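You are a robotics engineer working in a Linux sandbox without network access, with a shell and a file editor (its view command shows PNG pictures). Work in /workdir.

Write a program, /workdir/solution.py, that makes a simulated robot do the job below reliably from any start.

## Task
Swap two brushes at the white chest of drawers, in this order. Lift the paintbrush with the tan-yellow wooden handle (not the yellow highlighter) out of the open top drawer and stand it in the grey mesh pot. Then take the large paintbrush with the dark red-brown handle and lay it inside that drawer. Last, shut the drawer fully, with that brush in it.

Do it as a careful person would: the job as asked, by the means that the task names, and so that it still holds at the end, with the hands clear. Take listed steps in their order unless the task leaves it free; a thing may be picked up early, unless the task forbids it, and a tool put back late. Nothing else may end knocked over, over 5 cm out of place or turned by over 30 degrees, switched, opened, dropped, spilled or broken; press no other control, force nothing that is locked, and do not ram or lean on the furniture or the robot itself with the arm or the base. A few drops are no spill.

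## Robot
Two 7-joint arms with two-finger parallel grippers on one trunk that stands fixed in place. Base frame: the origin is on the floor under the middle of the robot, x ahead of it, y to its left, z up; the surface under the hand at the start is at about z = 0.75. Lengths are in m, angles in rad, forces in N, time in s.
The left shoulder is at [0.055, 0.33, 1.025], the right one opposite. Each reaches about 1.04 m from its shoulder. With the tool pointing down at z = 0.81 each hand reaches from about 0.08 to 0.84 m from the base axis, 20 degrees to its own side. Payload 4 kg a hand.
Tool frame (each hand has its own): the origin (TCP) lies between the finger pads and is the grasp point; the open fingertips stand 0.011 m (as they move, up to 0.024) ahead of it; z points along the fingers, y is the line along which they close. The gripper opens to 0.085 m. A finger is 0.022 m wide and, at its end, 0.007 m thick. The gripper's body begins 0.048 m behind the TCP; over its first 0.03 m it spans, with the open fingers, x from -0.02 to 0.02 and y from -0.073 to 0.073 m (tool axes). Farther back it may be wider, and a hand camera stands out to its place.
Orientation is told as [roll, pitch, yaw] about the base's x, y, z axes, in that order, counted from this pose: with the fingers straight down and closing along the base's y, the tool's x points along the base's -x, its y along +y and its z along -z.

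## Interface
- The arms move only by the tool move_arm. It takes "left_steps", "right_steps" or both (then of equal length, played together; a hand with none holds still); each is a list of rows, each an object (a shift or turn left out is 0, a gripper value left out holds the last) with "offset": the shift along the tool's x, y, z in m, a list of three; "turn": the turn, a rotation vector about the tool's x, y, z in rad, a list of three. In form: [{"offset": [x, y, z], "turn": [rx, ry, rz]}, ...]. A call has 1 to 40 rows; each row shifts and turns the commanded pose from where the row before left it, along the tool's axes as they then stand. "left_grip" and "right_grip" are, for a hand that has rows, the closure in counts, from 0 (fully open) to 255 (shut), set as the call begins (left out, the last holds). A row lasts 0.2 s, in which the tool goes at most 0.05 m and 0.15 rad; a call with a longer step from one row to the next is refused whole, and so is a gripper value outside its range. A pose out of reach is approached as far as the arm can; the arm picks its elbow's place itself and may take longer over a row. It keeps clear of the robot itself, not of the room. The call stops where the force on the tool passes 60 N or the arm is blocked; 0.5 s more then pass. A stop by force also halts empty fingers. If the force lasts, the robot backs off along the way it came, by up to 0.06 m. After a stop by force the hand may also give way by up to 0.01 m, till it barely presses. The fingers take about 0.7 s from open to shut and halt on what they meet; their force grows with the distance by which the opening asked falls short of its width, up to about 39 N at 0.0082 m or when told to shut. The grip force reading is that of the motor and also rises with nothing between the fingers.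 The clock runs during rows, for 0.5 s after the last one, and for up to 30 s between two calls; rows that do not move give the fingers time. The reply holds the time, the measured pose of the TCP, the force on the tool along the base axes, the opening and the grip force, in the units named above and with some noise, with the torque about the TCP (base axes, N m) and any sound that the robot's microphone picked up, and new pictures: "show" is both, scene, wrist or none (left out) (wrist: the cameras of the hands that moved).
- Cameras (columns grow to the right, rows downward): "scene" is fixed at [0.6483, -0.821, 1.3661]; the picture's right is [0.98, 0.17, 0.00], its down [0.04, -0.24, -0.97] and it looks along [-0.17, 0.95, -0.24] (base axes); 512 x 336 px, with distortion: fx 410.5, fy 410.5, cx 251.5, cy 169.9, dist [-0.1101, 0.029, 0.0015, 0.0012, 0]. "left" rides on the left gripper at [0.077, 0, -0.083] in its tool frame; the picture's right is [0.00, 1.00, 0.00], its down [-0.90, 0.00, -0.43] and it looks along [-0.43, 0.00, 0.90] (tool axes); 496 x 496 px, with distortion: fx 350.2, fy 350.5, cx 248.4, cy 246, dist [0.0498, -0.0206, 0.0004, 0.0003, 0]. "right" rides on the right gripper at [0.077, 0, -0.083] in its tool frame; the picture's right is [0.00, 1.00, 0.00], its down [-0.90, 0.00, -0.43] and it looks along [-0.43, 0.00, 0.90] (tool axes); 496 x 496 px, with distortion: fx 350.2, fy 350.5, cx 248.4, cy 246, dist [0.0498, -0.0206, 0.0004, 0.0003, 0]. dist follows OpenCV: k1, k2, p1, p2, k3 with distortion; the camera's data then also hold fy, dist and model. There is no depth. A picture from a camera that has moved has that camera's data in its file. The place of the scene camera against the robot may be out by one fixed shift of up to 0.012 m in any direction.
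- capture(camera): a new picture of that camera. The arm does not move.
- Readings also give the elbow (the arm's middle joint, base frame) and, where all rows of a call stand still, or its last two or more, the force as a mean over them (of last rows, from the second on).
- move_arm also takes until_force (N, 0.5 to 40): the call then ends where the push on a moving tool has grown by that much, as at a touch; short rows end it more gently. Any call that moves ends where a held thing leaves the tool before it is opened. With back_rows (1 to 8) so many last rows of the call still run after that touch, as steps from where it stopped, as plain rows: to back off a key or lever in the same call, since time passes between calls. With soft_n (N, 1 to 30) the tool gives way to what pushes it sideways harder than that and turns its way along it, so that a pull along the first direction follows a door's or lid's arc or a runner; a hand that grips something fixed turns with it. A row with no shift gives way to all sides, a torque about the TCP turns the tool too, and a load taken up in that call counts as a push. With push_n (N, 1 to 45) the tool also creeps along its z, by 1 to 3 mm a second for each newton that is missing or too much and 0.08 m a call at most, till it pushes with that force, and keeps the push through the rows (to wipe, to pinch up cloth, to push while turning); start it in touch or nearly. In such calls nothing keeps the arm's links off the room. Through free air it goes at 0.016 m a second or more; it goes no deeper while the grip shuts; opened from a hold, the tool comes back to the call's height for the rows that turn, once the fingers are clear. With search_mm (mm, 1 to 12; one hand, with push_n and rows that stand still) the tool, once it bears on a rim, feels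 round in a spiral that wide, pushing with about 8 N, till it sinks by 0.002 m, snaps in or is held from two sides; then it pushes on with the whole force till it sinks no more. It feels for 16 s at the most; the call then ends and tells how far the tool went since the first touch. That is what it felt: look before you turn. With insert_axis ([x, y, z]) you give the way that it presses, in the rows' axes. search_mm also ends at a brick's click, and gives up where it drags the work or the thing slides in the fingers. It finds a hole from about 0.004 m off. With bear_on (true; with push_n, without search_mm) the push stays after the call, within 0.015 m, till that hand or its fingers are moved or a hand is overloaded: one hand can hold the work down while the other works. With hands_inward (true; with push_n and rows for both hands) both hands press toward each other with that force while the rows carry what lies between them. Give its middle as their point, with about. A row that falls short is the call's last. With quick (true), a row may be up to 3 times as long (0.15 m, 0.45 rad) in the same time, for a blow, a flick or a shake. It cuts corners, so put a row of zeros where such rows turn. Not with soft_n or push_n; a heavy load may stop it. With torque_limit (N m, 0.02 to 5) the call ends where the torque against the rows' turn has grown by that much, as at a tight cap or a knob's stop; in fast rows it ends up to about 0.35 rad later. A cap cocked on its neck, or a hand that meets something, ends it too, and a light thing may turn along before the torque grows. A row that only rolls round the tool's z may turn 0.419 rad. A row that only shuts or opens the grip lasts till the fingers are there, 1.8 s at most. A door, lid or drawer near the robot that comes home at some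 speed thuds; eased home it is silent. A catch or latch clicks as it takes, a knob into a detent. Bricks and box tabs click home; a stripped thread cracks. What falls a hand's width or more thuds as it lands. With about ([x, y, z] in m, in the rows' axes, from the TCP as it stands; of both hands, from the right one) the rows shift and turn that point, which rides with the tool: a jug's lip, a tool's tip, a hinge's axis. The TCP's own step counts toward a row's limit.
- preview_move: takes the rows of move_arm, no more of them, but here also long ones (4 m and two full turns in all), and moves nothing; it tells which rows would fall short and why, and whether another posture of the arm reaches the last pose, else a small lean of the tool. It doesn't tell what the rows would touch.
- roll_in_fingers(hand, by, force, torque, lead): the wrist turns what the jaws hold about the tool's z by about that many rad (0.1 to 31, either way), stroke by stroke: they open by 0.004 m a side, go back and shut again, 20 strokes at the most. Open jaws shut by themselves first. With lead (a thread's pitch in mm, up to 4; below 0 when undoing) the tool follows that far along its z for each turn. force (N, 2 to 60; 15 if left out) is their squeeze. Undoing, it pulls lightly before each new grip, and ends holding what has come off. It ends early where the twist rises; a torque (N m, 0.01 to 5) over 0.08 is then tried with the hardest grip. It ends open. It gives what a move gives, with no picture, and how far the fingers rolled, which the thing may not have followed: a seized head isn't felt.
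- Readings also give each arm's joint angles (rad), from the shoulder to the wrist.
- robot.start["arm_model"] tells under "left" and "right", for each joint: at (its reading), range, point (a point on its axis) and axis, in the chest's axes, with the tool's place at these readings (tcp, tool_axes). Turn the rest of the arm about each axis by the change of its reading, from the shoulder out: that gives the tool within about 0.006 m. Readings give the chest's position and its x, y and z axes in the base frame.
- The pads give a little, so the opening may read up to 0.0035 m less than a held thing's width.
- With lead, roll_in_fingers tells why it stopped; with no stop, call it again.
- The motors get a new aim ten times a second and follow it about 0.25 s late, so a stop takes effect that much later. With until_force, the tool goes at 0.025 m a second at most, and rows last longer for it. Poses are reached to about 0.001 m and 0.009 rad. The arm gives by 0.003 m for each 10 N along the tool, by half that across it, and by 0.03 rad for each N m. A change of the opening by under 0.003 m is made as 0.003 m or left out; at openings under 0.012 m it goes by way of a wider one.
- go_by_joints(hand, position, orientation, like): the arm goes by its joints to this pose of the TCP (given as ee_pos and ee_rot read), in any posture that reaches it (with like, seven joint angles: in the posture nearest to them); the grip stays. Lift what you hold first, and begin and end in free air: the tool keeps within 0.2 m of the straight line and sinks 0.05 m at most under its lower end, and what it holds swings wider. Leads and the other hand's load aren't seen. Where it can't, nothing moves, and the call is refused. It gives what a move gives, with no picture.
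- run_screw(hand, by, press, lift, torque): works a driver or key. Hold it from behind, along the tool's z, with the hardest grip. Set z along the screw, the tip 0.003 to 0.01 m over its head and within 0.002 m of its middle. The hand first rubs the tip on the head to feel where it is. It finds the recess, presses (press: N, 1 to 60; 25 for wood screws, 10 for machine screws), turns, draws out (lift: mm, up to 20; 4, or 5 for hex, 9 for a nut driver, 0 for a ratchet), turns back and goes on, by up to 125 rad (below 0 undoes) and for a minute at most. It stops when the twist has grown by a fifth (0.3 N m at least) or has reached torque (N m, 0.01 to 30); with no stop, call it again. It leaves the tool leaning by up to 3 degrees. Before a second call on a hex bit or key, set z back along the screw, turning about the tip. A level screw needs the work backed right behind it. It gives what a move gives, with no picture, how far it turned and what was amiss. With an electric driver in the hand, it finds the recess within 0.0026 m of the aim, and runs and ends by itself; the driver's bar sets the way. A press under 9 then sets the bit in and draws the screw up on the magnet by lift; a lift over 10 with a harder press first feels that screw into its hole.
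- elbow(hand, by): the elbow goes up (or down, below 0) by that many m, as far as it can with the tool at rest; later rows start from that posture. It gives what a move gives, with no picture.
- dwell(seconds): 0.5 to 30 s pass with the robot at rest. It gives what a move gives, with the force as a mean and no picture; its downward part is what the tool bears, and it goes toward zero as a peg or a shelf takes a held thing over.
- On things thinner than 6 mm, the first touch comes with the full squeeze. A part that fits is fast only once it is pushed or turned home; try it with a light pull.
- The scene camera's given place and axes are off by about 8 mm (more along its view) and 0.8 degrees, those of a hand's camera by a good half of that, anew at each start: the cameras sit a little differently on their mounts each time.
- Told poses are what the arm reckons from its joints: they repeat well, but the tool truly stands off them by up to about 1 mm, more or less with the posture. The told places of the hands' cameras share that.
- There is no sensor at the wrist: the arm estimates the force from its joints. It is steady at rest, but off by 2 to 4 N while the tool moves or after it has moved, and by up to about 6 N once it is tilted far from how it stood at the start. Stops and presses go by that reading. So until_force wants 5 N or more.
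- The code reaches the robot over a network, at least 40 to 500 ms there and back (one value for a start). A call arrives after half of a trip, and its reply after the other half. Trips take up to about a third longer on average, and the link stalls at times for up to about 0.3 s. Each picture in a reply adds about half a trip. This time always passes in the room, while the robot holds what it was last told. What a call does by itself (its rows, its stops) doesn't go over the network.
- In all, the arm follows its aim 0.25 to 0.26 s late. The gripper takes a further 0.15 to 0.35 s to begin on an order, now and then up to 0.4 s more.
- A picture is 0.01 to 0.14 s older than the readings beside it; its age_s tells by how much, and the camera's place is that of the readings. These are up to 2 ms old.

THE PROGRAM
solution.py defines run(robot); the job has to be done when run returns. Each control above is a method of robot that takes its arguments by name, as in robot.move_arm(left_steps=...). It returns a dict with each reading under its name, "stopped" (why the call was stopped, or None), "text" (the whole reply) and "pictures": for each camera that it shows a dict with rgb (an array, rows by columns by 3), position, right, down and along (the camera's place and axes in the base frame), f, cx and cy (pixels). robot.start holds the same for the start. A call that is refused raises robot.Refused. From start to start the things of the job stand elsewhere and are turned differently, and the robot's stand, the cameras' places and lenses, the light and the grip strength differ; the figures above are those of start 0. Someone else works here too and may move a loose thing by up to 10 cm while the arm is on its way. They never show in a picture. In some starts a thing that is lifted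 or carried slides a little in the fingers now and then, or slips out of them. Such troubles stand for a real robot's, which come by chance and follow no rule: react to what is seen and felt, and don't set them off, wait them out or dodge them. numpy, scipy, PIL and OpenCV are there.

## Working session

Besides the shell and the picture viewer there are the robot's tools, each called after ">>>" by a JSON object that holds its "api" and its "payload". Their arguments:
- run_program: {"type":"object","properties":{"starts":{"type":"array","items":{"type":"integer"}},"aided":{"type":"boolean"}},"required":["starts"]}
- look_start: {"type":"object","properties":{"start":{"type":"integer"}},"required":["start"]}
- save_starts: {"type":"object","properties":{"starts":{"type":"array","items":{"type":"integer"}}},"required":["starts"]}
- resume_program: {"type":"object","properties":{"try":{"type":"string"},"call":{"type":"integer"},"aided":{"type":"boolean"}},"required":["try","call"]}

Start 0 reads:
t: 0.0
left_ee_pos: [0.3048, 0.3434, 1.2699]
left_ee_rot: [-0.002, 0.002, 0.002]
left_force: [0.0, 0.0, 0.0]
left_moment: [0.0, 0.0, 0.0]
left_opening: 0.0852
left_finger_force: 0.1
left_joint angles: [-1.503, -0.204, -1.018, 1.192, -0.197, 2.051, -2.738]
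left_elbow: [0.0449, 0.2399, 1.4358]
right_ee_pos: [0.3736, -0.3354, 1.1295]
right_ee_rot: [0.0, 0.0, 0.0]
right_force: [0.0, 0.0, 0.0]
right_moment: [0.0, 0.0, 0.0]
right_opening: 0.0852
right_finger_force: 0.0
right_joint angles: [-1.227, 0.44, -1.775, 1.567, 0.433, 1.66, 2.615]
right_elbow: [0.1061, -0.498, 1.4077]
chest position: [-0.0001, 0.0, 1.025]
chest axes: [[1.0, 0.0, 0.0], [0.0, 1.0, 0.0], [0.0, 0.0, 1.0]]
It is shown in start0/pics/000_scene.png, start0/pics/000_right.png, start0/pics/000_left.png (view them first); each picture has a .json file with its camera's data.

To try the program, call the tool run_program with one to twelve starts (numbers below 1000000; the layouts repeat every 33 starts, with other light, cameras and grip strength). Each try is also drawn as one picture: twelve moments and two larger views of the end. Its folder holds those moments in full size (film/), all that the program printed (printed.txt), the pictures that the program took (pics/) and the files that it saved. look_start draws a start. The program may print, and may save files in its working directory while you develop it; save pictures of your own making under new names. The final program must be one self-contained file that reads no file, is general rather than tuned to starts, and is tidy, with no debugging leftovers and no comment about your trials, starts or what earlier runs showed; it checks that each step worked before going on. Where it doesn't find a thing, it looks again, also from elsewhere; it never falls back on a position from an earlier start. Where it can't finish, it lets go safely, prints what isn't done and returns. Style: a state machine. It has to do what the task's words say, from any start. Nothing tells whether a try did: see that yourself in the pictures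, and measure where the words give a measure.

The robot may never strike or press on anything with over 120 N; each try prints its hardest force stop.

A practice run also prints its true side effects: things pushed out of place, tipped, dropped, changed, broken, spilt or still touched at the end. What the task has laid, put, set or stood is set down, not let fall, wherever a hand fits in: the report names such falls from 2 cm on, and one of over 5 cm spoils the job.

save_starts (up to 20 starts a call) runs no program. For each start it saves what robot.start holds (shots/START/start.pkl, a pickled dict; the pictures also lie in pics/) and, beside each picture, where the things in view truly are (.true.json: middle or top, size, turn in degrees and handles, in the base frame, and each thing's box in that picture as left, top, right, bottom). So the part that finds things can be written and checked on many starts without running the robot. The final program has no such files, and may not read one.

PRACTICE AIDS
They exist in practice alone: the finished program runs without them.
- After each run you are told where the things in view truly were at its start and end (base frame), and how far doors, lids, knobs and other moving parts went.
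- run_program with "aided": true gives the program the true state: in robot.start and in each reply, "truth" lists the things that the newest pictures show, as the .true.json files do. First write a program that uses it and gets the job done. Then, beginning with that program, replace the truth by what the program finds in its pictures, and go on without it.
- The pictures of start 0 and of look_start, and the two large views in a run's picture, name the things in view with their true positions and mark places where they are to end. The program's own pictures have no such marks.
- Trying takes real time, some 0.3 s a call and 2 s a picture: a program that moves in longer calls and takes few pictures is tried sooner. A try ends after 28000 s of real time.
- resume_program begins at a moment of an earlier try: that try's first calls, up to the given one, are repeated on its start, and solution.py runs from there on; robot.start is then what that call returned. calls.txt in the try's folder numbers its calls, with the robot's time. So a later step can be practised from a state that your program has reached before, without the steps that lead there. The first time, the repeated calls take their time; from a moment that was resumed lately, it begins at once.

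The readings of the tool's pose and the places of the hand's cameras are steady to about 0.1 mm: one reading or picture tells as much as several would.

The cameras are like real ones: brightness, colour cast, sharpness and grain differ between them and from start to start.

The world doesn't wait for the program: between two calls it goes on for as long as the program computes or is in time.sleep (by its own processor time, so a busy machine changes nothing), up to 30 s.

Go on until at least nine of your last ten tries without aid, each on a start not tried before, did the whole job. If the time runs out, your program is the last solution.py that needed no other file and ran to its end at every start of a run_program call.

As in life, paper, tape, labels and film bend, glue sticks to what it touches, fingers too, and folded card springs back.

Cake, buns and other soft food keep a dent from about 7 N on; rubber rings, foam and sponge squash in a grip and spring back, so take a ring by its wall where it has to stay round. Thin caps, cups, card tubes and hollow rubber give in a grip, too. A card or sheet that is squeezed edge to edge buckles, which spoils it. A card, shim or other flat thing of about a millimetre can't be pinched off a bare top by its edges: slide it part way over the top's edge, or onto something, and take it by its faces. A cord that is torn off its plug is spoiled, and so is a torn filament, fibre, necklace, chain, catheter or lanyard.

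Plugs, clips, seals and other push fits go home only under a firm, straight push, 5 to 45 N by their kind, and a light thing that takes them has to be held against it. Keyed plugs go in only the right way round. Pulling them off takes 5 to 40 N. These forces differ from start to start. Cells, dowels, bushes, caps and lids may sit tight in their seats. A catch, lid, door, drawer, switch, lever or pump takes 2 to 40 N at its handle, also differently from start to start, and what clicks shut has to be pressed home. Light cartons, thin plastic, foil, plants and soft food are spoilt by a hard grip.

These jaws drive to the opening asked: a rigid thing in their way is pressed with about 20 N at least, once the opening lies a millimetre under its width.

```bash
cd /workdir; ls -laR . | head -50; for f in start0/pics/*.json; do echo $f; cat $f; echo; done; python3 -c "import cv2,scipy,numpy,sys;print(cv2.__version__,scipy.__version__,numpy.__version__,sys.version)"; nproc; free -g
```

```text
.:
total 16
drwxr-xr-x  4 agent agent 4096 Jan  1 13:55 .
drwxr-xr-x 22 root  root  4096 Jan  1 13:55 ..
drwxr-xr-x  2 agent agent 4096 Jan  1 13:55 pics
drwxr-xr-x  3 agent agent 4096 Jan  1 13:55 start0

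./pics:
total 8
drwxr-xr-x 2 agent agent 4096 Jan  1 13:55 .
drwxr-xr-x 4 agent agent 4096 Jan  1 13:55 ..

./start0:
total 12
drwxr-xr-x 3 agent agent 4096 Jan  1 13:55 .
drwxr-xr-x 4 agent agent 4096 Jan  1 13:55 ..
drwxr-xr-x 2 agent agent 4096 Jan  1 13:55 pics

./start0/pics:
total 780
drwxr-xr-x 2 agent agent   4096 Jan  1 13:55 .
drwxr-xr-x 3 agent agent   4096 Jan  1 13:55 ..
-rw-r--r-- 1 agent agent    270 Jan  1  1970 000_left.json
-rw-r--r-- 1 agent agent 323365 Jan  1  1970 000_left.png
-rw-r--r-- 1 agent agent    275 Jan  1  1970 000_right.json
-rw-r--r-- 1 agent agent 255260 Jan  1  1970 000_right.png
-rw-r--r-- 1 agent agent    274 Jan  1  1970 000_scene.json
-rw-r--r-- 1 agent agent 196525 Jan  1  1970 000_scene.png
start0/pics/000_left.json
{"position": [0.2268, 0.343, 1.3524], "right": [-0.0027, 1.0, -0.0017], "down": [0.9029, 0.0031, 0.43], "along": [0.43, -0.0005, -0.9029], "f": 350.2, "cx": 248.4, "cy": 246.0, "fy": 350.5, "dist": [0.0498, -0.0206, 0.0004, 0.0003, 0], "model": "radial", "age_s": 0.042}
start0/pics/000_right.json
{"position": [0.2971, -0.3356, 1.2137], "right": [-0.0013, 1.0, -0.0009], "down": [0.9023, 0.0016, 0.4312], "along": [0.4312, -0.0003, -0.9023], "f": 350.2, "cx": 248.4, "cy": 246.0, "fy": 350.5, "dist": [0.0498, -0.0206, 0.0004, 0.0003, 0], "model": "radial", "age_s": 0.02}
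start0/pics/000_scene.json
{"position": [0.6483, -0.821, 1.3661], "right": [0.9848, 0.1739, 0.0], "down": [0.0425, -0.2409, -0.9696], "along": [-0.1686, 0.9548, -0.2446], "f": 410.5, "cx": 251.5, "cy": 169.9, "fy": 410.5, "dist": [-0.1101, 0.029, 0.0015, 0.0012, 0], "model": "radial", "age_s": 0.034}
4.12.0 1.16.1 2.3.5 3.13.15 (main, Aug  5 2026, 12:25:43) [GCC 15.3.0]
2
               total        used        free      shared  buff/cache   available
Mem:               3           0           3           0           0           3
Swap:              0           0           0
```

View /workdir/start0/pics/000_scene.png

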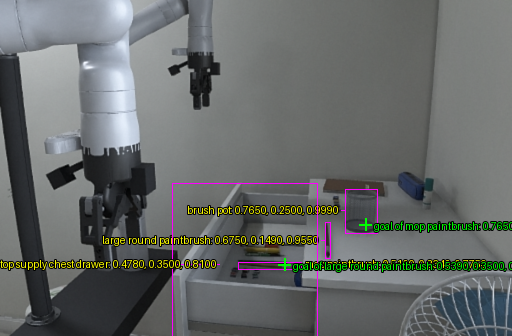

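View /workdir/start0/pics/000_right.png

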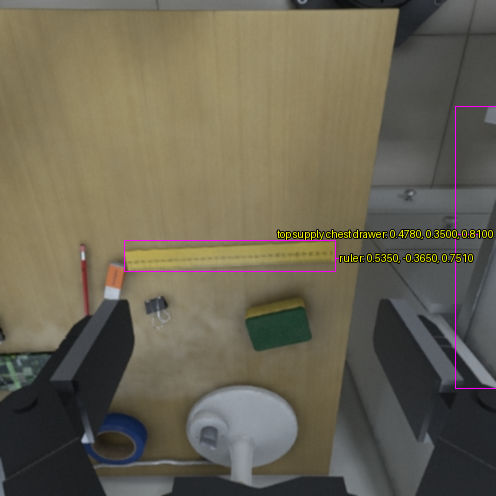

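View /workdir/start0/pics/000_left.png

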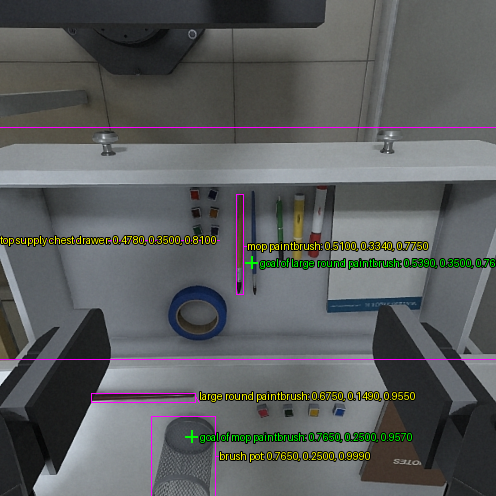

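>>> {"api": "save_starts", "payload": {"starts": [0,1,2,3,4,5,6,7,8,9,10,11,12,13,14,15,16,17,18,19]}}

```text
shots/0: start.pkl, pics/000_scene.true.json, pics/000_right.true.json, pics/000_left.true.json
shots/1: start.pkl, pics/000_scene.true.json, pics/000_right.true.json, pics/000_left.true.json
shots/2: start.pkl, pics/000_scene.true.json, pics/000_right.true.json, pics/000_left.true.json
shots/3: start.pkl, pics/000_scene.true.json, pics/000_right.true.json, pics/000_left.true.json
shots/4: start.pkl, pics/000_scene.true.json, pics/000_right.true.json, pics/000_left.true.json
shots/5: start.pkl, pics/000_scene.true.json, pics/000_right.true.json, pics/000_left.true.json
shots/6: start.pkl, pics/000_scene.true.json, pics/000_right.true.json, pics/000_left.true.json
shots/7: start.pkl, pics/000_scene.true.json, pics/000_right.true.json, pics/000_left.true.json
shots/8: start.pkl, pics/000_scene.true.json, pics/000_right.true.json, pics/000_left.true.json
shots/9: start.pkl, pics/000_scene.true.json, pics/000_right.true.json, pics/000_left.true.json
shots/10: start.pkl, pics/000_scene.true.json, pics/000_right.true.json, pics/000_left.true.json
shots/11: start.pkl, pics/000_scene.true.json, pics/000_right.true.json, pics/000_left.true.json
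shots/12: start.pkl, pics/000_scene.true.json, pics/000_right.true.json, pics/000_left.true.json
shots/13: start.pkl, pics/000_scene.true.json, pics/000_right.true.json, pics/000_left.true.json
shots/14: start.pkl, pics/000_scene.true.json, pics/000_right.true.json, pics/000_left.true.json
shots/15: start.pkl, pics/000_scene.true.json, pics/000_right.true.json, pics/000_left.true.json
shots/16: start.pkl, pics/000_scene.true.json, pics/000_right.true.json, pics/000_left.true.json
shots/17: start.pkl, pics/000_scene.true.json, pics/000_right.true.json, pics/000_left.true.json
shots/18: start.pkl, pics/000_scene.true.json, pics/000_right.true.json, pics/000_left.true.json
shots/19: start.pkl, pics/000_scene.true.json, pics/000_right.true.json, pics/000_left.true.json
```

```bash
cd /workdir; ls -R shots/0; for f in shots/0/pics/*.true.json; do echo $f; cat $f; echo; done; python3 -c "
import pickle
s=pickle.load(open('shots/0/start.pkl','rb'))
for k,v in s.items():
    if k=='pictures':
        for c,p in v.items(): print(c,{a:(b if a!='rgb' else b.shape) for a,b in p.items()})
    else: print(k,':',v)
"
```

```text
shots/0:
pics
start.pkl

shots/0/pics:
000_left.json
000_left.png
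000_left.true.json
000_right.json
000_right.png
000_right.true.json
000_scene.json
000_scene.png
000_scene.true.json
shots/0/pics/000_left.true.json
{"time_s": 0.0, "things": [{"name": "mop paintbrush", "centre": [0.51, 0.334, 0.775], "size": [0.197, 0.012, 0.011], "yaw": -2.0, "tilt": 1, "foot_top_z": [0.768, 0.782], "box": [236, 194, 243, 294]}, {"name": "brush pot", "centre": [0.765, 0.25, 0.999], "size": [0.08, 0.08, 0.098], "yaw": -90.0, "tilt": 0, "foot_top_z": [0.95, 1.048], "box": [151, 416, 215, 498]}, {"name": "large round paintbrush", "centre": [0.675, 0.149, 0.955], "size": [0.225, 0.011, 0.011], "yaw": -90.0, "tilt": 1, "foot_top_z": [0.948, 0.962], "box": [91, 393, 195, 402]}, {"name": "top supply chest drawer inside", "top": [0.539, 0.35, 0.769], "size": [0.687, 0.354], "yaw": -90.0}, {"name": "top supply chest drawer", "centre": [0.478, 0.35, 0.81], "handles": [[0.308, 0.551, 0.831], [0.308, 0.149, 0.831]], "moves": "slides", "axis": [-1.0, 0.0, 0.0], "now": 0.3, "shut_open": [0.0, 0.343], "box": [-3, 127, 500, 359]}, {"name": "ruler", "centre": [0.535, -0.365, 0.751], "size": [0.312, 0.034, 0.003], "yaw": -87.0, "tilt": 0, "foot_top_z": [0.75, 0.753]}]}
shots/0/pics/000_right.true.json
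{"time_s": 0.0, "things": [{"name": "mop paintbrush", "centre": [0.51, 0.334, 0.775], "size": [0.197, 0.012, 0.011], "yaw": -2.0, "tilt": 1, "foot_top_z": [0.768, 0.782]}, {"name": "brush pot", "centre": [0.765, 0.25, 0.999], "size": [0.08, 0.08, 0.098], "yaw": -90.0, "tilt": 0, "foot_top_z": [0.95, 1.048]}, {"name": "large round paintbrush", "centre": [0.675, 0.149, 0.955], "size": [0.225, 0.011, 0.011], "yaw": -90.0, "tilt": 1, "foot_top_z": [0.948, 0.962]}, {"name": "top supply chest drawer inside", "top": [0.539, 0.35, 0.769], "size": [0.687, 0.354], "yaw": -90.0}, {"name": "top supply chest drawer", "centre": [0.478, 0.35, 0.81], "handles": [[0.308, 0.551, 0.831], [0.308, 0.149, 0.831]], "moves": "slides", "axis": [-1.0, 0.0, 0.0], "now": 0.3, "shut_open": [0.0, 0.343], "box": [455, 106, 500, 388]}, {"name": "ruler", "centre": [0.535, -0.365, 0.751], "size": [0.312, 0.034, 0.003], "yaw": -87.0, "tilt": 0, "foot_top_z": [0.75, 0.753], "box": [124, 240, 335, 271]}]}
shots/0/pics/000_scene.true.json
{"time_s": 0.0, "things": [{"name": "mop paintbrush", "centre": [0.51, 0.334, 0.775], "size": [0.197, 0.012, 0.011], "yaw": -2.0, "tilt": 1, "foot_top_z": [0.768, 0.782], "box": [238, 262, 301, 269]}, {"name": "brush pot", "centre": [0.765, 0.25, 0.999], "size": [0.08, 0.08, 0.098], "yaw": -90.0, "tilt": 0, "foot_top_z": [0.95, 1.048], "box": [345, 189, 377, 233]}, {"name": "large round paintbrush", "centre": [0.675, 0.149, 0.955], "size": [0.225, 0.011, 0.011], "yaw": -90.0, "tilt": 1, "foot_top_z": [0.948, 0.962], "box": [325, 222, 330, 258]}, {"name": "top supply chest drawer inside", "top": [0.539, 0.35, 0.769], "size": [0.687, 0.354], "yaw": -90.0}, {"name": "top supply chest drawer", "centre": [0.478, 0.35, 0.81], "handles": [[0.308, 0.551, 0.831], [0.308, 0.149, 0.831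]], "moves": "slides", "axis": [-1.0, 0.0, 0.0], "now": 0.3, "shut_open": [0.0, 0.343], "box": [172, 183, 317, 346]}, {"name": "ruler", "centre": [0.535, -0.365, 0.751], "size": [0.312, 0.034, 0.003], "yaw": -87.0, "tilt": 0, "foot_top_z": [0.75, 0.753]}]}
stopped : None
text : t: 0.0
left_ee_pos: [0.3048, 0.3434, 1.2699]
left_ee_rot: [-0.002, 0.002, 0.002]
left_force: [0.0, 0.0, 0.0]
left_moment: [0.0, 0.0, 0.0]
left_opening: 0.0852
left_finger_force: 0.1
left_joint angles: [-1.503, -0.204, -1.018, 1.192, -0.197, 2.051, -2.738]
left_elbow: [0.0449, 0.2399, 1.4358]
right_ee_pos: [0.3736, -0.3354, 1.1295]
right_ee_rot: [0.0, 0.0, 0.0]
right_force: [0.0, 0.0, 0.0]
right_moment: [0.0, 0.0, 0.0]
right_opening: 0.0852
right_finger_force: 0.0
right_joint angles: [-1.227, 0.44, -1.775, 1.567, 0.433, 1.66, 2.615]
right_elbow: [0.1061, -0.498, 1.4077]
chest position: [-0.0001, 0.0, 1.025]
chest axes: [[1.0, 0.0, 0.0], [0.0, 1.0, 0.0], [0.0, 0.0, 1.0]]
t : 0.0
left_ee_pos : [0.3048, 0.3434, 1.2699]
left_ee_rot : [-0.002, 0.002, 0.002]
left_force : [0.0, 0.0, 0.0]
left_moment : [0.0, 0.0, 0.0]
left_opening : 0.0852
left_finger_force : 0.1
left_joint angles : [-1.503, -0.204, -1.018, 1.192, -0.197, 2.051, -2.738]
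left_elbow : [0.0449, 0.2399, 1.4358]
right_ee_pos : [0.3736, -0.3354, 1.1295]
right_ee_rot : [0.0, 0.0, 0.0]
right_force : [0.0, 0.0, 0.0]
right_moment : [0.0, 0.0, 0.0]
right_opening : 0.0852
right_finger_force : 0.0
right_joint angles : [-1.227, 0.44, -1.775, 1.567, 0.433, 1.66, 2.615]
right_elbow : [0.1061, -0.498, 1.4077]
chest position : [-0.0001, 0.0, 1.025]
chest axes : [[1.0, 0.0, 0.0], [0.0, 1.0, 0.0], [0.0, 0.0, 1.0]]
scene {'position': array([ 0.6483, -0.821 ,  1.3661]), 'right': array([0.9848, 0.1739, 0.    ]), 'down': array([ 0.0425, -0.2409, -0.9696]), 'along': array([-0.1686,  0.9548, -0.2446]), 'f': 410.5, 'cx': 251.5, 'cy': 169.9, 'fy': 410.5, 'dist': array([-0.1101,  0.029 ,  0.0015,  0.0012,  0.    ]), 'model': 'radial', 'age_s': 0.034, 'rgb': (336, 512, 3)}
right {'position': array([ 0.2971, -0.3356,  1.2137]), 'right': array([-1.3e-03,  1.0e+00, -9.0e-04]), 'down': array([0.9023, 0.0016, 0.4312]), 'along': array([ 4.312e-01, -3.000e-04, -9.023e-01]), 'f': 350.2, 'cx': 248.4, 'cy': 246.0, 'fy': 350.5, 'dist': array([ 0.0498, -0.0206,  0.0004,  0.0003,  0.    ]), 'model': 'radial', 'age_s': 0.02, 'rgb': (496, 496, 3)}
left {'position': array([0.2268, 0.343 , 1.3524]), 'right': array([-0.0027,  1.    , -0.0017]), 'down': array([0.9029, 0.0031, 0.43  ]), 'along': array([ 4.300e-01, -5.000e-04, -9.029e-01]), 'f': 350.2, 'cx': 248.4, 'cy': 246.0, 'fy': 350.5, 'dist': array([ 0.0498, -0.0206,  0.0004,  0.0003,  0.    ]), 'model': 'radial', 'age_s': 0.042, 'rgb': (496, 496, 3)}
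arm_model : {'left': {'at': [-1.50308, -0.20473, -1.017, 1.19241, -0.19652, 2.05129, -2.73912], 'range': [[-3.05433, 3.05433], [-2.19911, 2.19911], [-3.05433, 3.05433], [0.03491, 2.53073], [-3.05433, 3.05433], [-2.04204, 2.04204], [-3.05433, 3.05433]], 'point': [[0.06, 0.33, -0.1284], [0.0546, 0.3304, 0.0], [0.0454, 0.2881, 0.206], [0.0455, 0.2399, 0.4109], [0.2185, 0.3071, 0.5059], [0.305, 0.3439, 0.5547], [0.3049, 0.3436, 0.3873]], 'axis': [[0.0, 0.0, -1.0], [-0.9977, 0.0676, 0.0], [-0.0138, -0.2029, 0.9791], [-0.4684, 0.8664, 0.1729], [0.8158, 0.349, 0.4611], [-0.3931, 0.9195, -0.0004], [-0.0011, -0.0009, -1.0]], 'slides': [False, False, False, False, False, False, False], 'tcp': [0.3047, 0.3435, 0.2452], 'tool_axes': [[-1.0, -0.0015, 0.0011], [-0.0015, 1.0, -0.0009], [-0.0011, -0.0009, -1.0]]}, 'right': {'at': [-1.22766, 0.44017, -1.775, 1.56713, 0.43267, 1.66033, 2.61503], 'range': [[-3.05433, 3.05433], [-2.19911, 2.19911], [-3.05433, 3.05433], [0.03491, 2.53073], [-3.05433, 3.05433], [-2.04204, 2.04204], [-3.05433, 3.05433]], 'point': [[0.06, -0.33, -0.1284], [0.0549, -0.3318, 0.0], [0.0791, -0.4184, 0.1903], [0.1061, -0.4979, 0.3833], [0.2825, -0.3887, 0.4047], [0.3736, -0.3355, 0.4142], [0.3736, -0.3354, 0.2467]], 'axis': [[0.0, 0.0, 1.0], [0.9417, 0.3364, 0.0], [-0.1433, 0.4013, -0.9047], [-0.489, 0.766, 0.4172], [-0.861, -0.5007, -0.0897], [-0.5027, 0.8645, -0.0004], [-0.0005, 0.0002, 1.0]], 'slides': [False, False, False, False, False, False, False], 'tcp': [0.3736, -0.3354, 0.1047], 'tool_axes': [[-1.0, -0.0001, -0.0005], [-0.0001, 1.0, -0.0002], [0.0005, -0.0002, -1.0]]}}
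```

```bash
cd /workdir; cat > tab.py <<'E'
import pickle,json,glob,os,sys
import numpy as np
for d in sorted(glob.glob('shots/*'),key=lambda s:int(s.split('/')[1])):
    s=pickle.load(open(d+'/start.pkl','rb'))
    th={}
    for c in ['scene','left','right']:
        for t in json.load(open(f'{d}/pics/000_{c}.true.json'))['things']:
            th.setdefault(t['name'],t)
    print(d,'L',s['left_ee_pos'],s['left_ee_rot'],'R',s['right_ee_pos'],'chest',s['chest position'],s['chest axes'][0], 'scene',s['pictures']['scene']['position'], s['pictures']['left']['f'],s['pictures']['left']['rgb'].shape)
    for n,t in th.items():
        t=dict(t);t.pop('name');t.pop('box',None)
        print('    ',n,t)
E
python3 tab.py
cat > mont.py <<'E'
import sys,cv2,numpy as np
cam=sys.argv[1]; out=sys.argv[2]; cols=int(sys.argv[3]); ids=sys.argv[4:]
ims=[]
for i in ids:
    im=cv2.imread(f'shots/{i}/pics/000_{cam}.png')
    im=cv2.resize(im,(496,496) if cam!='scene' else (512,336))
    cv2.putText(im,i,(5,20),0,0.7,(0,0,255),2); ims.append(im)
while len(ims)%cols: ims.append(ims[0]*0)
cv2.imwrite(out,np.vstack([np.hstack(ims[i:i+cols]) for i in range(0,len(ims),cols)]))
E
mkdir -p v; python3 mont.py left v/l0.png 3 0 1 2 3 4 5;python3 mont.py left v/l1.png 3 6 7 8 9 10 11; python3 mont.py left v/l2.png 4 12 13 14 15 16 17 18 19; python3 mont.py scene v/s0.png 4 $(seq 0 19)
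```

```text
shots/0 L [0.3048, 0.3434, 1.2699] [-0.002, 0.002, 0.002] R [0.3736, -0.3354, 1.1295] chest [-0.0001, 0.0, 1.025] [1.0, 0.0, 0.0] scene [ 0.6483 -0.821   1.3661] 350.2 (496, 496, 3)
     mop paintbrush {'centre': [0.51, 0.334, 0.775], 'size': [0.197, 0.012, 0.011], 'yaw': -2.0, 'tilt': 1, 'foot_top_z': [0.768, 0.782]}
     brush pot {'centre': [0.765, 0.25, 0.999], 'size': [0.08, 0.08, 0.098], 'yaw': -90.0, 'tilt': 0, 'foot_top_z': [0.95, 1.048]}
     large round paintbrush {'centre': [0.675, 0.149, 0.955], 'size': [0.225, 0.011, 0.011], 'yaw': -90.0, 'tilt': 1, 'foot_top_z': [0.948, 0.962]}
     top supply chest drawer inside {'top': [0.539, 0.35, 0.769], 'size': [0.687, 0.354], 'yaw': -90.0}
     top supply chest drawer {'centre': [0.478, 0.35, 0.81], 'handles': [[0.308, 0.551, 0.831], [0.308, 0.149, 0.831]], 'moves': 'slides', 'axis': [-1.0, 0.0, 0.0], 'now': 0.3, 'shut_open': [0.0, 0.343]}
     ruler {'centre': [0.535, -0.365, 0.751], 'size': [0.312, 0.034, 0.003], 'yaw': -87.0, 'tilt': 0, 'foot_top_z': [0.75, 0.753]}
shots/1 L [0.2907, 0.239, 1.239] [0.0, 0.0, 0.0] R [0.3721, -0.0557, 1.239] chest [0.0002, 0.0001, 1.0249] [1.0, -0.0002, 0.0] scene [ 0.3734 -0.6508  1.3829] 350.2 (496, 496, 3)
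     mop paintbrush {'centre': [0.51, 0.184, 0.775], 'size': [0.197, 0.012, 0.011], 'yaw': -2.0, 'tilt': 1, 'foot_top_z': [0.768, 0.782]}
     brush pot {'centre': [0.765, 0.1, 0.999], 'size': [0.08, 0.08, 0.098], 'yaw': -90.0, 'tilt': 0, 'foot_top_z': [0.95, 1.048]}
     large round paintbrush {'centre': [0.675, -0.002, 0.955], 'size': [0.225, 0.011, 0.011], 'yaw': -90.0, 'tilt': 1, 'foot_top_z': [0.948, 0.962]}
     top supply chest drawer inside {'top': [0.539, 0.2, 0.769], 'size': [0.687, 0.354], 'yaw': -90.0}
     top supply chest drawer {'centre': [0.478, 0.2, 0.81], 'handles': [[0.308, 0.401, 0.831], [0.308, -0.001, 0.831]], 'moves': 'slides', 'axis': [-1.0, 0.0, 0.0], 'now': 0.3, 'shut_open': [0.0, 0.343]}
shots/2 L [0.3199, 0.3299, 1.2393] [0.0, 0.0, -0.002] R [0.374, -0.3357, 1.1292] chest [-0.0002, -0.0001, 1.0249] [1.0, 0.0, 0.0] scene [ 0.3892 -1.1547  1.498 ] 350.2 (496, 496, 3)
     mop paintbrush {'centre': [0.51, 0.234, 0.775], 'size': [0.197, 0.012, 0.011], 'yaw': -2.0, 'tilt': 1, 'foot_top_z': [0.768, 0.782]}
     brush pot {'centre': [0.765, 0.15, 0.999], 'size': [0.08, 0.08, 0.098], 'yaw': -90.0, 'tilt': 0, 'foot_top_z': [0.95, 1.048]}
     large round paintbrush {'centre': [0.675, 0.049, 0.955], 'size': [0.225, 0.011, 0.011], 'yaw': -90.0, 'tilt': 1, 'foot_top_z': [0.948, 0.962]}
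     top supply chest drawer inside {'top': [0.539, 0.25, 0.769], 'size': [0.687, 0.354], 'yaw': -90.0}
     top supply chest drawer {'centre': [0.478, 0.25, 0.81], 'handles': [[0.308, 0.451, 0.831], [0.308, 0.049, 0.831]], 'moves': 'slides', 'axis': [-1.0, 0.0, 0.0], 'now': 0.3, 'shut_open': [0.0, 0.343]}
     ruler {'centre': [0.535, -0.465, 0.751], 'size': [0.312, 0.034, 0.003], 'yaw': -87.0, 'tilt': 0, 'foot_top_z': [0.75, 0.753]}
shots/3 L [0.2855, 0.245, 1.2389] [0.0, 0.0, 0.0] R [0.3756, 0.0107, 1.2386] chest [0.0001, -0.0001, 1.0247] [1.0, -0.0002, 0.0] scene [ 0.1909 -0.9206  1.4276] 350.2 (496, 496, 3)
     mop paintbrush {'centre': [0.51, 0.234, 0.775], 'size': [0.197, 0.012, 0.011], 'yaw': -2.0, 'tilt': 1, 'foot_top_z': [0.768, 0.782]}
     brush pot {'centre': [0.765, 0.15, 0.999], 'size': [0.08, 0.08, 0.098], 'yaw': -90.0, 'tilt': 0, 'foot_top_z': [0.95, 1.048]}
     large round paintbrush {'centre': [0.675, 0.048, 0.955], 'size': [0.225, 0.011, 0.011], 'yaw': -90.0, 'tilt': 1, 'foot_top_z': [0.948, 0.962]}
     top supply chest drawer inside {'top': [0.539, 0.25, 0.769], 'size': [0.687, 0.354], 'yaw': -90.0}
     top supply chest drawer {'centre': [0.478, 0.25, 0.81], 'handles': [[0.308, 0.451, 0.831], [0.308, 0.049, 0.831]], 'moves': 'slides', 'axis': [-1.0, 0.0, 0.0], 'now': 0.3, 'shut_open': [0.0, 0.343]}
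shots/4 L [0.34, 0.3097, 1.239] [0.0, 0.0, 0.0] R [0.3759, -0.0113, 1.2391] chest [0.0001, 0.0001, 1.0248] [1.0, -0.0002, 0.0] scene [ 0.3179 -0.9557  1.5523] 350.2 (496, 496, 3)
     mop paintbrush {'centre': [0.51, 0.184, 0.775], 'size': [0.197, 0.012, 0.011], 'yaw': -2.0, 'tilt': 1, 'foot_top_z': [0.768, 0.782]}
     brush pot {'centre': [0.765, 0.1, 0.999], 'size': [0.08, 0.08, 0.098], 'yaw': -90.0, 'tilt': 0, 'foot_top_z': [0.95, 1.048]}
     large round paintbrush {'centre': [0.675, -0.002, 0.955], 'size': [0.225, 0.011, 0.011], 'yaw': -90.0, 'tilt': 1, 'foot_top_z': [0.948, 0.962]}
     top supply chest drawer inside {'top': [0.539, 0.2, 0.769], 'size': [0.687, 0.354], 'yaw': -90.0}
     top supply chest drawer {'centre': [0.478, 0.2, 0.81], 'handles': [[0.308, 0.401, 0.831], [0.308, -0.001, 0.831]], 'moves': 'slides', 'axis': [-1.0, 0.0, 0.0], 'now': 0.3, 'shut_open': [0.0, 0.343]}
shots/5 L [0.289, 0.241, 1.2387] [0.001, 0.0, 0.002] R [0.3742, -0.335, 1.1293] chest [0.0, -0.0, 1.0248] [1.0, 0.0, 0.0] scene [ 0.4211 -2.005   1.8088] 350.2 (496, 496, 3)
     mop paintbrush {'centre': [0.51, 0.234, 0.775], 'size': [0.197, 0.012, 0.011], 'yaw': -2.0, 'tilt': 1, 'foot_top_z': [0.768, 0.782]}
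     brush pot {'centre': [0.765, 0.15, 0.999], 'size': [0.08, 0.08, 0.098], 'yaw': -90.0, 'tilt': 0, 'foot_top_z': [0.95, 1.048]}
     large round paintbrush {'centre': [0.675, 0.049, 0.955], 'size': [0.225, 0.011, 0.011], 'yaw': -90.0, 'tilt': 1, 'foot_top_z': [0.948, 0.962]}
     top supply chest drawer inside {'top': [0.539, 0.25, 0.769], 'size': [0.687, 0.354], 'yaw': -90.0}
     top supply chest drawer {'centre': [0.478, 0.25, 0.81], 'handles': [[0.308, 0.451, 0.831], [0.308, 0.049, 0.831]], 'moves': 'slides', 'axis': [-1.0, 0.0, 0.0], 'now': 0.3, 'shut_open': [0.0, 0.343]}
     ruler {'centre': [0.535, -0.465, 0.751], 'size': [0.312, 0.034, 0.003], 'yaw': -87.0, 'tilt': 0, 'foot_top_z': [0.75, 0.753]}
shots/6 L [0.2952, 0.3524, 1.2611] [-0.001, 0.001, 0.0] R [0.3761, -0.0013, 1.2392] chest [0.0001, 0.0001, 1.0249] [1.0, -0.0002, 0.0] scene [ 0.3346 -0.6148  1.3171] 350.2 (496, 496, 3)
     mop paintbrush {'centre': [0.51, 0.234, 0.775], 'size': [0.197, 0.012, 0.011], 'yaw': -2.0, 'tilt': 1, 'foot_top_z': [0.768, 0.782]}
     brush pot {'centre': [0.765, 0.15, 0.999], 'size': [0.08, 0.08, 0.098], 'yaw': -90.0, 'tilt': 0, 'foot_top_z': [0.95, 1.048]}
     large round paintbrush {'centre': [0.675, 0.048, 0.955], 'size': [0.225, 0.011, 0.011], 'yaw': -90.0, 'tilt': 1, 'foot_top_z': [0.948, 0.962]}
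     top supply chest drawer inside {'top': [0.539, 0.25, 0.769], 'size': [0.687, 0.354], 'yaw': -90.0}
     top supply chest drawer {'centre': [0.478, 0.25, 0.81], 'handles': [[0.308, 0.451, 0.831], [0.308, 0.049, 0.831]], 'moves': 'slides', 'axis': [-1.0, 0.0, 0.0], 'now': 0.3, 'shut_open': [0.0, 0.343]}
shots/7 L [0.3254, 0.3254, 1.2386] [0.004, 0.002, 0.002] R [0.3733, -0.3353, 1.129] chest [-0.0, 0.0, 1.0247] [1.0, 0.0, 0.0] scene [ 0.2147 -0.8077  1.3353] 350.2 (496, 496, 3)
     mop paintbrush {'centre': [0.46, 0.234, 0.775], 'size': [0.197, 0.012, 0.011], 'yaw': -2.0, 'tilt': 1, 'foot_top_z': [0.768, 0.782]}
     brush pot {'centre': [0.715, 0.15, 0.999], 'size': [0.08, 0.08, 0.098], 'yaw': -90.0, 'tilt': 0, 'foot_top_z': [0.95, 1.048]}
     large round paintbrush {'centre': [0.625, 0.049, 0.955], 'size': [0.225, 0.011, 0.011], 'yaw': -90.0, 'tilt': 1, 'foot_top_z': [0.948, 0.962]}
     top supply chest drawer inside {'top': [0.489, 0.25, 0.769], 'size': [0.687, 0.354], 'yaw': -90.0}
     top supply chest drawer {'centre': [0.428, 0.25, 0.81], 'handles': [[0.258, 0.451, 0.831], [0.258, 0.049, 0.831]], 'moves': 'slides', 'axis': [-1.0, 0.0, 0.0], 'now': 0.3, 'shut_open': [0.0, 0.343]}
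     ruler {'centre': [0.485, -0.465, 0.751], 'size': [0.312, 0.034, 0.003], 'yaw': -87.0, 'tilt': 0, 'foot_top_z': [0.75, 0.753]}
     sponge {'centre': [0.6, -0.39, 0.766], 'corners': [[0.641, -0.426, 0.753], [0.617, -0.339, 0.753], [0.559, -0.354, 0.753], [0.583, -0.441, 0.779]], 'top_z': 0.782}
     spare sap green paint pan {'centre': [0.66, 0.31, 0.955], 'size': [0.015, 0.018, 0.01], 'yaw': -82.0, 'tilt': 0, 'foot_top_z': [0.95, 0.96]}
     spare lemon yellow paint pan {'centre': [0.66, 0.35, 0.955], 'size': [0.015, 0.018, 0.01], 'yaw': -92.0, 'tilt': 0, 'foot_top_z': [0.95, 0.96]}
     spare rose paint pan {'centre': [0.66, 0.27, 0.955], 'size': [0.015, 0.018, 0.01], 'yaw': -72.0, 'tilt': 0, 'foot_top_z': [0.95, 0.96]}
     spare cerulean paint pan {'centre': [0.66, 0.39, 0.955], 'size': [0.015, 0.018, 0.01], 'yaw': -102.0, 'tilt': 0, 'foot_top_z': [0.95, 0.96]}
shots/8 L [0.3204, 0.33, 1.2389] [0.0, 0.0, 0.0] R [0.3746, -0.0359, 1.239] chest [0.0, -0.0001, 1.025] [1.0, -0.0002, 0.0] scene [ 0.1986 -0.5774  1.2953] 350.2 (496, 496, 3)
     mop paintbrush {'centre': [0.51, 0.234, 0.775], 'size': [0.197, 0.012, 0.011], 'yaw': -2.0, 'tilt': 1, 'foot_top_z': [0.768, 0.782]}
     brush pot {'centre': [0.765, 0.15, 0.999], 'size': [0.08, 0.08, 0.098], 'yaw': -90.0, 'tilt': 0, 'foot_top_z': [0.95, 1.048]}
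     large round paintbrush {'centre': [0.675, 0.048, 0.955], 'size': [0.225, 0.011, 0.011], 'yaw': -90.0, 'tilt': 1, 'foot_top_z': [0.948, 0.962]}
     top supply chest drawer inside {'top': [0.539, 0.25, 0.769], 'size': [0.687, 0.354], 'yaw': -90.0}
     top supply chest drawer {'centre': [0.478, 0.25, 0.81], 'handles': [[0.308, 0.451, 0.831], [0.308, 0.049, 0.831]], 'moves': 'slides', 'axis': [-1.0, 0.0, 0.0], 'now': 0.3, 'shut_open': [0.0, 0.343]}
shots/9 L [0.2775, 0.3672, 1.2394] [0.004, -0.002, 0.0] R [0.374, -0.335, 1.1298] chest [0.0001, -0.0001, 1.0249] [1.0, 0.0, 0.0] scene [ 0.3457 -1.1586  1.4521] 350.2 (496, 496, 3)
     mop paintbrush {'centre': [0.51, 0.284, 0.775], 'size': [0.197, 0.012, 0.011], 'yaw': -2.0, 'tilt': 1, 'foot_top_z': [0.768, 0.782]}
     brush pot {'centre': [0.765, 0.2, 0.999], 'size': [0.08, 0.08, 0.098], 'yaw': -90.0, 'tilt': 0, 'foot_top_z': [0.95, 1.048]}
     large round paintbrush {'centre': [0.675, 0.099, 0.955], 'size': [0.225, 0.011, 0.011], 'yaw': -90.0, 'tilt': 1, 'foot_top_z': [0.948, 0.962]}
     top supply chest drawer inside {'top': [0.539, 0.3, 0.769], 'size': [0.687, 0.354], 'yaw': -90.0}
     top supply chest drawer {'centre': [0.478, 0.3, 0.81], 'handles': [[0.308, 0.501, 0.831], [0.308, 0.099, 0.831]], 'moves': 'slides', 'axis': [-1.0, 0.0, 0.0], 'now': 0.3, 'shut_open': [0.0, 0.343]}
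     ruler {'centre': [0.535, -0.415, 0.751], 'size': [0.312, 0.034, 0.003], 'yaw': -87.0, 'tilt': 0, 'foot_top_z': [0.75, 0.753]}
shots/10 L [0.3396, 0.3093, 1.2396] [-0.002, -0.002, -0.004] R [0.3756, 0.0136, 1.2383] chest [-0.0001, -0.0002, 1.0248] [1.0, -0.0002, 0.0] scene [ 0.2939 -0.5849  1.3771] 350.2 (496, 496, 3)
     mop paintbrush {'centre': [0.51, 0.234, 0.775], 'size': [0.197, 0.012, 0.011], 'yaw': -2.0, 'tilt': 1, 'foot_top_z': [0.768, 0.782]}
     brush pot {'centre': [0.765, 0.15, 0.999], 'size': [0.08, 0.08, 0.098], 'yaw': -90.0, 'tilt': 0, 'foot_top_z': [0.95, 1.048]}
     large round paintbrush {'centre': [0.675, 0.048, 0.955], 'size': [0.225, 0.011, 0.011], 'yaw': -90.0, 'tilt': 1, 'foot_top_z': [0.948, 0.962]}
     top supply chest drawer inside {'top': [0.539, 0.25, 0.769], 'size': [0.687, 0.354], 'yaw': -90.0}
     top supply chest drawer {'centre': [0.478, 0.25, 0.81], 'handles': [[0.308, 0.451, 0.831], [0.308, 0.049, 0.831]], 'moves': 'slides', 'axis': [-1.0, 0.0, 0.0], 'now': 0.3, 'shut_open': [0.0, 0.343]}
shots/11 L [0.3182, 0.3319, 1.2389] [0.0, 0.0, 0.0] R [0.3744, -0.0357, 1.2391] chest [0.0, -0.0001, 1.0246] [1.0, -0.0002, 0.0] scene [ 0.3835 -0.6255  1.3145] 350.2 (496, 496, 3)
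     mop paintbrush {'centre': [0.51, 0.234, 0.775], 'size': [0.197, 0.012, 0.011], 'yaw': -2.0, 'tilt': 1, 'foot_top_z': [0.768, 0.782]}
     brush pot {'centre': [0.765, 0.15, 0.999], 'size': [0.08, 0.08, 0.098], 'yaw': -90.0, 'tilt': 0, 'foot_top_z': [0.95, 1.048]}
     large round paintbrush {'centre': [0.675, 0.048, 0.955], 'size': [0.225, 0.011, 0.011], 'yaw': -90.0, 'tilt': 1, 'foot_top_z': [0.948, 0.962]}
     top supply chest drawer inside {'top': [0.539, 0.25, 0.769], 'size': [0.687, 0.354], 'yaw': -90.0}
     top supply chest drawer {'centre': [0.478, 0.25, 0.81], 'handles': [[0.308, 0.451, 0.831], [0.308, 0.049, 0.831]], 'moves': 'slides', 'axis': [-1.0, 0.0, 0.0], 'now': 0.3, 'shut_open': [0.0, 0.343]}
shots/12 L [0.3398, 0.3105, 1.2389] [0.0, 0.0, 0.0] R [0.3761, -0.0127, 1.2391] chest [-0.0001, -0.0001, 1.0248] [1.0, -0.0002, 0.0] scene [ 0.3521 -0.6615  1.3378] 350.2 (496, 496, 3)
     mop paintbrush {'centre': [0.51, 0.184, 0.775], 'size': [0.197, 0.012, 0.011], 'yaw': -2.0, 'tilt': 1, 'foot_top_z': [0.768, 0.782]}
     brush pot {'centre': [0.765, 0.1, 0.999], 'size': [0.08, 0.08, 0.098], 'yaw': -90.0, 'tilt': 0, 'foot_top_z': [0.95, 1.048]}
     large round paintbrush {'centre': [0.675, -0.002, 0.955], 'size': [0.225, 0.011, 0.011], 'yaw': -90.0, 'tilt': 1, 'foot_top_z': [0.948, 0.962]}
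     top supply chest drawer inside {'top': [0.539, 0.2, 0.769], 'size': [0.687, 0.354], 'yaw': -90.0}
     top supply chest drawer {'centre': [0.478, 0.2, 0.81], 'handles': [[0.308, 0.401, 0.831], [0.308, -0.001, 0.831]], 'moves': 'slides', 'axis': [-1.0, 0.0, 0.0], 'now': 0.3, 'shut_open': [0.0, 0.343]}
shots/13 L [0.2692, 0.262, 1.2769] [0.0, -0.002, -0.005] R [0.3759, 0.017, 1.2389] chest [0.0001, 0.0002, 1.0247] [1.0, -0.0002, 0.0] scene [ 0.1435 -0.8449  1.5856] 350.2 (496, 496, 3)
     mop paintbrush {'centre': [0.51, 0.234, 0.775], 'size': [0.197, 0.012, 0.011], 'yaw': -2.0, 'tilt': 1, 'foot_top_z': [0.768, 0.782]}
     brush pot {'centre': [0.765, 0.15, 0.999], 'size': [0.08, 0.08, 0.098], 'yaw': -90.0, 'tilt': 0, 'foot_top_z': [0.95, 1.048]}
     large round paintbrush {'centre': [0.675, 0.048, 0.955], 'size': [0.225, 0.011, 0.011], 'yaw': -90.0, 'tilt': 1, 'foot_top_z': [0.948, 0.962]}
     top supply chest drawer inside {'top': [0.539, 0.25, 0.769], 'size': [0.687, 0.354], 'yaw': -90.0}
     top supply chest drawer {'centre': [0.478, 0.25, 0.81], 'handles': [[0.308, 0.451, 0.831], [0.308, 0.049, 0.831]], 'moves': 'slides', 'axis': [-1.0, 0.0, 0.0], 'now': 0.3, 'shut_open': [0.0, 0.343]}
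shots/14 L [0.3312, 0.3182, 1.2384] [0.0, 0.002, -0.002] R [0.3752, -0.0268, 1.2396] chest [0.0001, -0.0001, 1.0248] [1.0, -0.0002, 0.0] scene [ 0.2243 -0.5943  1.4162] 350.2 (496, 496, 3)
     mop paintbrush {'centre': [0.51, 0.184, 0.775], 'size': [0.197, 0.012, 0.011], 'yaw': -2.0, 'tilt': 1, 'foot_top_z': [0.768, 0.782]}
     brush pot {'centre': [0.765, 0.1, 0.999], 'size': [0.08, 0.08, 0.098], 'yaw': -90.0, 'tilt': 0, 'foot_top_z': [0.95, 1.048]}
     large round paintbrush {'centre': [0.675, -0.002, 0.955], 'size': [0.225, 0.011, 0.011], 'yaw': -90.0, 'tilt': 1, 'foot_top_z': [0.948, 0.962]}
     top supply chest drawer inside {'top': [0.539, 0.2, 0.769], 'size': [0.687, 0.354], 'yaw': -90.0}
     top supply chest drawer {'centre': [0.478, 0.2, 0.81], 'handles': [[0.308, 0.401, 0.831], [0.308, -0.001, 0.831]], 'moves': 'slides', 'axis': [-1.0, 0.0, 0.0], 'now': 0.3, 'shut_open': [0.0, 0.343]}
shots/15 L [0.3426, 0.3064, 1.239] [0.0, 0.0, 0.0] R [0.3745, -0.029, 1.24] chest [-0.0002, 0.0002, 1.0248] [1.0, 0.0, 0.0] scene [ 0.2411 -0.5659  1.3817] 350.2 (496, 496, 3)
     mop paintbrush {'centre': [0.51, 0.234, 0.775], 'size': [0.197, 0.012, 0.011], 'yaw': -2.0, 'tilt': 1, 'foot_top_z': [0.768, 0.782]}
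     brush pot {'centre': [0.765, 0.15, 0.999], 'size': [0.08, 0.08, 0.098], 'yaw': -90.0, 'tilt': 0, 'foot_top_z': [0.95, 1.048]}
     large round paintbrush {'centre': [0.675, 0.049, 0.955], 'size': [0.225, 0.011, 0.011], 'yaw': -90.0, 'tilt': 1, 'foot_top_z': [0.948, 0.962]}
     top supply chest drawer inside {'top': [0.539, 0.25, 0.769], 'size': [0.687, 0.354], 'yaw': -90.0}
     top supply chest drawer {'centre': [0.478, 0.25, 0.81], 'handles': [[0.308, 0.451, 0.831], [0.308, 0.049, 0.831]], 'moves': 'slides', 'axis': [-1.0, 0.0, 0.0], 'now': 0.3, 'shut_open': [0.0, 0.343]}
shots/16 L [0.2847, 0.3613, 1.2384] [-0.001, 0.002, 0.002] R [0.3736, -0.335, 1.1296] chest [-0.0, -0.0, 1.0248] [1.0, 0.0, 0.0] scene [ 0.4762 -0.835   1.3512] 350.2 (496, 496, 3)
     mop paintbrush {'centre': [0.51, 0.284, 0.775], 'size': [0.197, 0.012, 0.011], 'yaw': -2.0, 'tilt': 1, 'foot_top_z': [0.768, 0.782]}
     brush pot {'centre': [0.765, 0.2, 0.999], 'size': [0.08, 0.08, 0.098], 'yaw': -90.0, 'tilt': 0, 'foot_top_z': [0.95, 1.048]}
     large round paintbrush {'centre': [0.675, 0.099, 0.955], 'size': [0.225, 0.011, 0.011], 'yaw': -90.0, 'tilt': 1, 'foot_top_z': [0.948, 0.962]}
     top supply chest drawer inside {'top': [0.539, 0.3, 0.769], 'size': [0.687, 0.354], 'yaw': -90.0}
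     top supply chest drawer {'centre': [0.478, 0.3, 0.81], 'handles': [[0.308, 0.501, 0.831], [0.308, 0.099, 0.831]], 'moves': 'slides', 'axis': [-1.0, 0.0, 0.0], 'now': 0.3, 'shut_open': [0.0, 0.343]}
     ruler {'centre': [0.535, -0.415, 0.751], 'size': [0.312, 0.034, 0.003], 'yaw': -87.0, 'tilt': 0, 'foot_top_z': [0.75, 0.753]}
shots/17 L [0.3178, 0.3325, 1.2662] [0.0, 0.0, -0.002] R [0.3757, 0.0144, 1.2379] chest [0.0003, -0.0, 1.0249] [1.0, -0.0002, 0.0] scene [ 0.4694 -1.2624  1.5174] 350.2 (496, 496, 3)
     mop paintbrush {'centre': [0.51, 0.334, 0.775], 'size': [0.197, 0.012, 0.011], 'yaw': -2.0, 'tilt': 1, 'foot_top_z': [0.768, 0.782]}
     brush pot {'centre': [0.765, 0.25, 0.999], 'size': [0.08, 0.08, 0.098], 'yaw': -90.0, 'tilt': 0, 'foot_top_z': [0.95, 1.048]}
     large round paintbrush {'centre': [0.675, 0.148, 0.955], 'size': [0.225, 0.011, 0.011], 'yaw': -90.0, 'tilt': 1, 'foot_top_z': [0.948, 0.962]}
     top supply chest drawer inside {'top': [0.539, 0.35, 0.769], 'size': [0.687, 0.354], 'yaw': -90.0}
     top supply chest drawer {'centre': [0.478, 0.35, 0.81], 'handles': [[0.308, 0.551, 0.831], [0.308, 0.149, 0.831]], 'moves': 'slides', 'axis': [-1.0, 0.0, 0.0], 'now': 0.3, 'shut_open': [0.0, 0.343]}
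shots/18 L [0.309, 0.3404, 1.2395] [0.0, 0.0, -0.002] R [0.3759, 0.0127, 1.2381] chest [-0.0, 0.0, 1.0248] [1.0, -0.0002, 0.0] scene [ 0.2395 -0.5895  1.308 ] 350.2 (496, 496, 3)
     mop paintbrush {'centre': [0.51, 0.234, 0.775], 'size': [0.197, 0.012, 0.011], 'yaw': -2.0, 'tilt': 1, 'foot_top_z': [0.768, 0.782]}
     brush pot {'centre': [0.765, 0.15, 0.999], 'size': [0.08, 0.08, 0.098], 'yaw': -90.0, 'tilt': 0, 'foot_top_z': [0.95, 1.048]}
     large round paintbrush {'centre': [0.675, 0.048, 0.955], 'size': [0.225, 0.011, 0.011], 'yaw': -90.0, 'tilt': 1, 'foot_top_z': [0.948, 0.962]}
     top supply chest drawer inside {'top': [0.539, 0.25, 0.769], 'size': [0.687, 0.354], 'yaw': -90.0}
     top supply chest drawer {'centre': [0.478, 0.25, 0.81], 'handles': [[0.308, 0.451, 0.831], [0.308, 0.049, 0.831]], 'moves': 'slides', 'axis': [-1.0, 0.0, 0.0], 'now': 0.3, 'shut_open': [0.0, 0.343]}
shots/19 L [0.2758, 0.3686, 1.2394] [0.0, 0.0, 0.0] R [0.3763, -0.0055, 1.2385] chest [0.0001, -0.0001, 1.0247] [1.0, -0.0002, 0.0] scene [ 0.2183 -0.5456  1.2674] 350.2 (496, 496, 3)
     mop paintbrush {'centre': [0.51, 0.284, 0.775], 'size': [0.197, 0.012, 0.011], 'yaw': -2.0, 'tilt': 1, 'foot_top_z': [0.768, 0.782]}
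     brush pot {'centre': [0.765, 0.2, 0.999], 'size': [0.08, 0.08, 0.098], 'yaw': -90.0, 'tilt': 0, 'foot_top_z': [0.95, 1.048]}
     large round paintbrush {'centre': [0.675, 0.098, 0.955], 'size': [0.225, 0.011, 0.011], 'yaw': -90.0, 'tilt': 1, 'foot_top_z': [0.948, 0.962]}
     top supply chest drawer inside {'top': [0.539, 0.3, 0.769], 'size': [0.687, 0.354], 'yaw': -90.0}
     top supply chest drawer {'centre': [0.478, 0.3, 0.81], 'handles': [[0.308, 0.501, 0.831], [0.308, 0.099, 0.831]], 'moves': 'slides', 'axis': [-1.0, 0.0, 0.0], 'now': 0.3, 'shut_open': [0.0, 0.343]}
```

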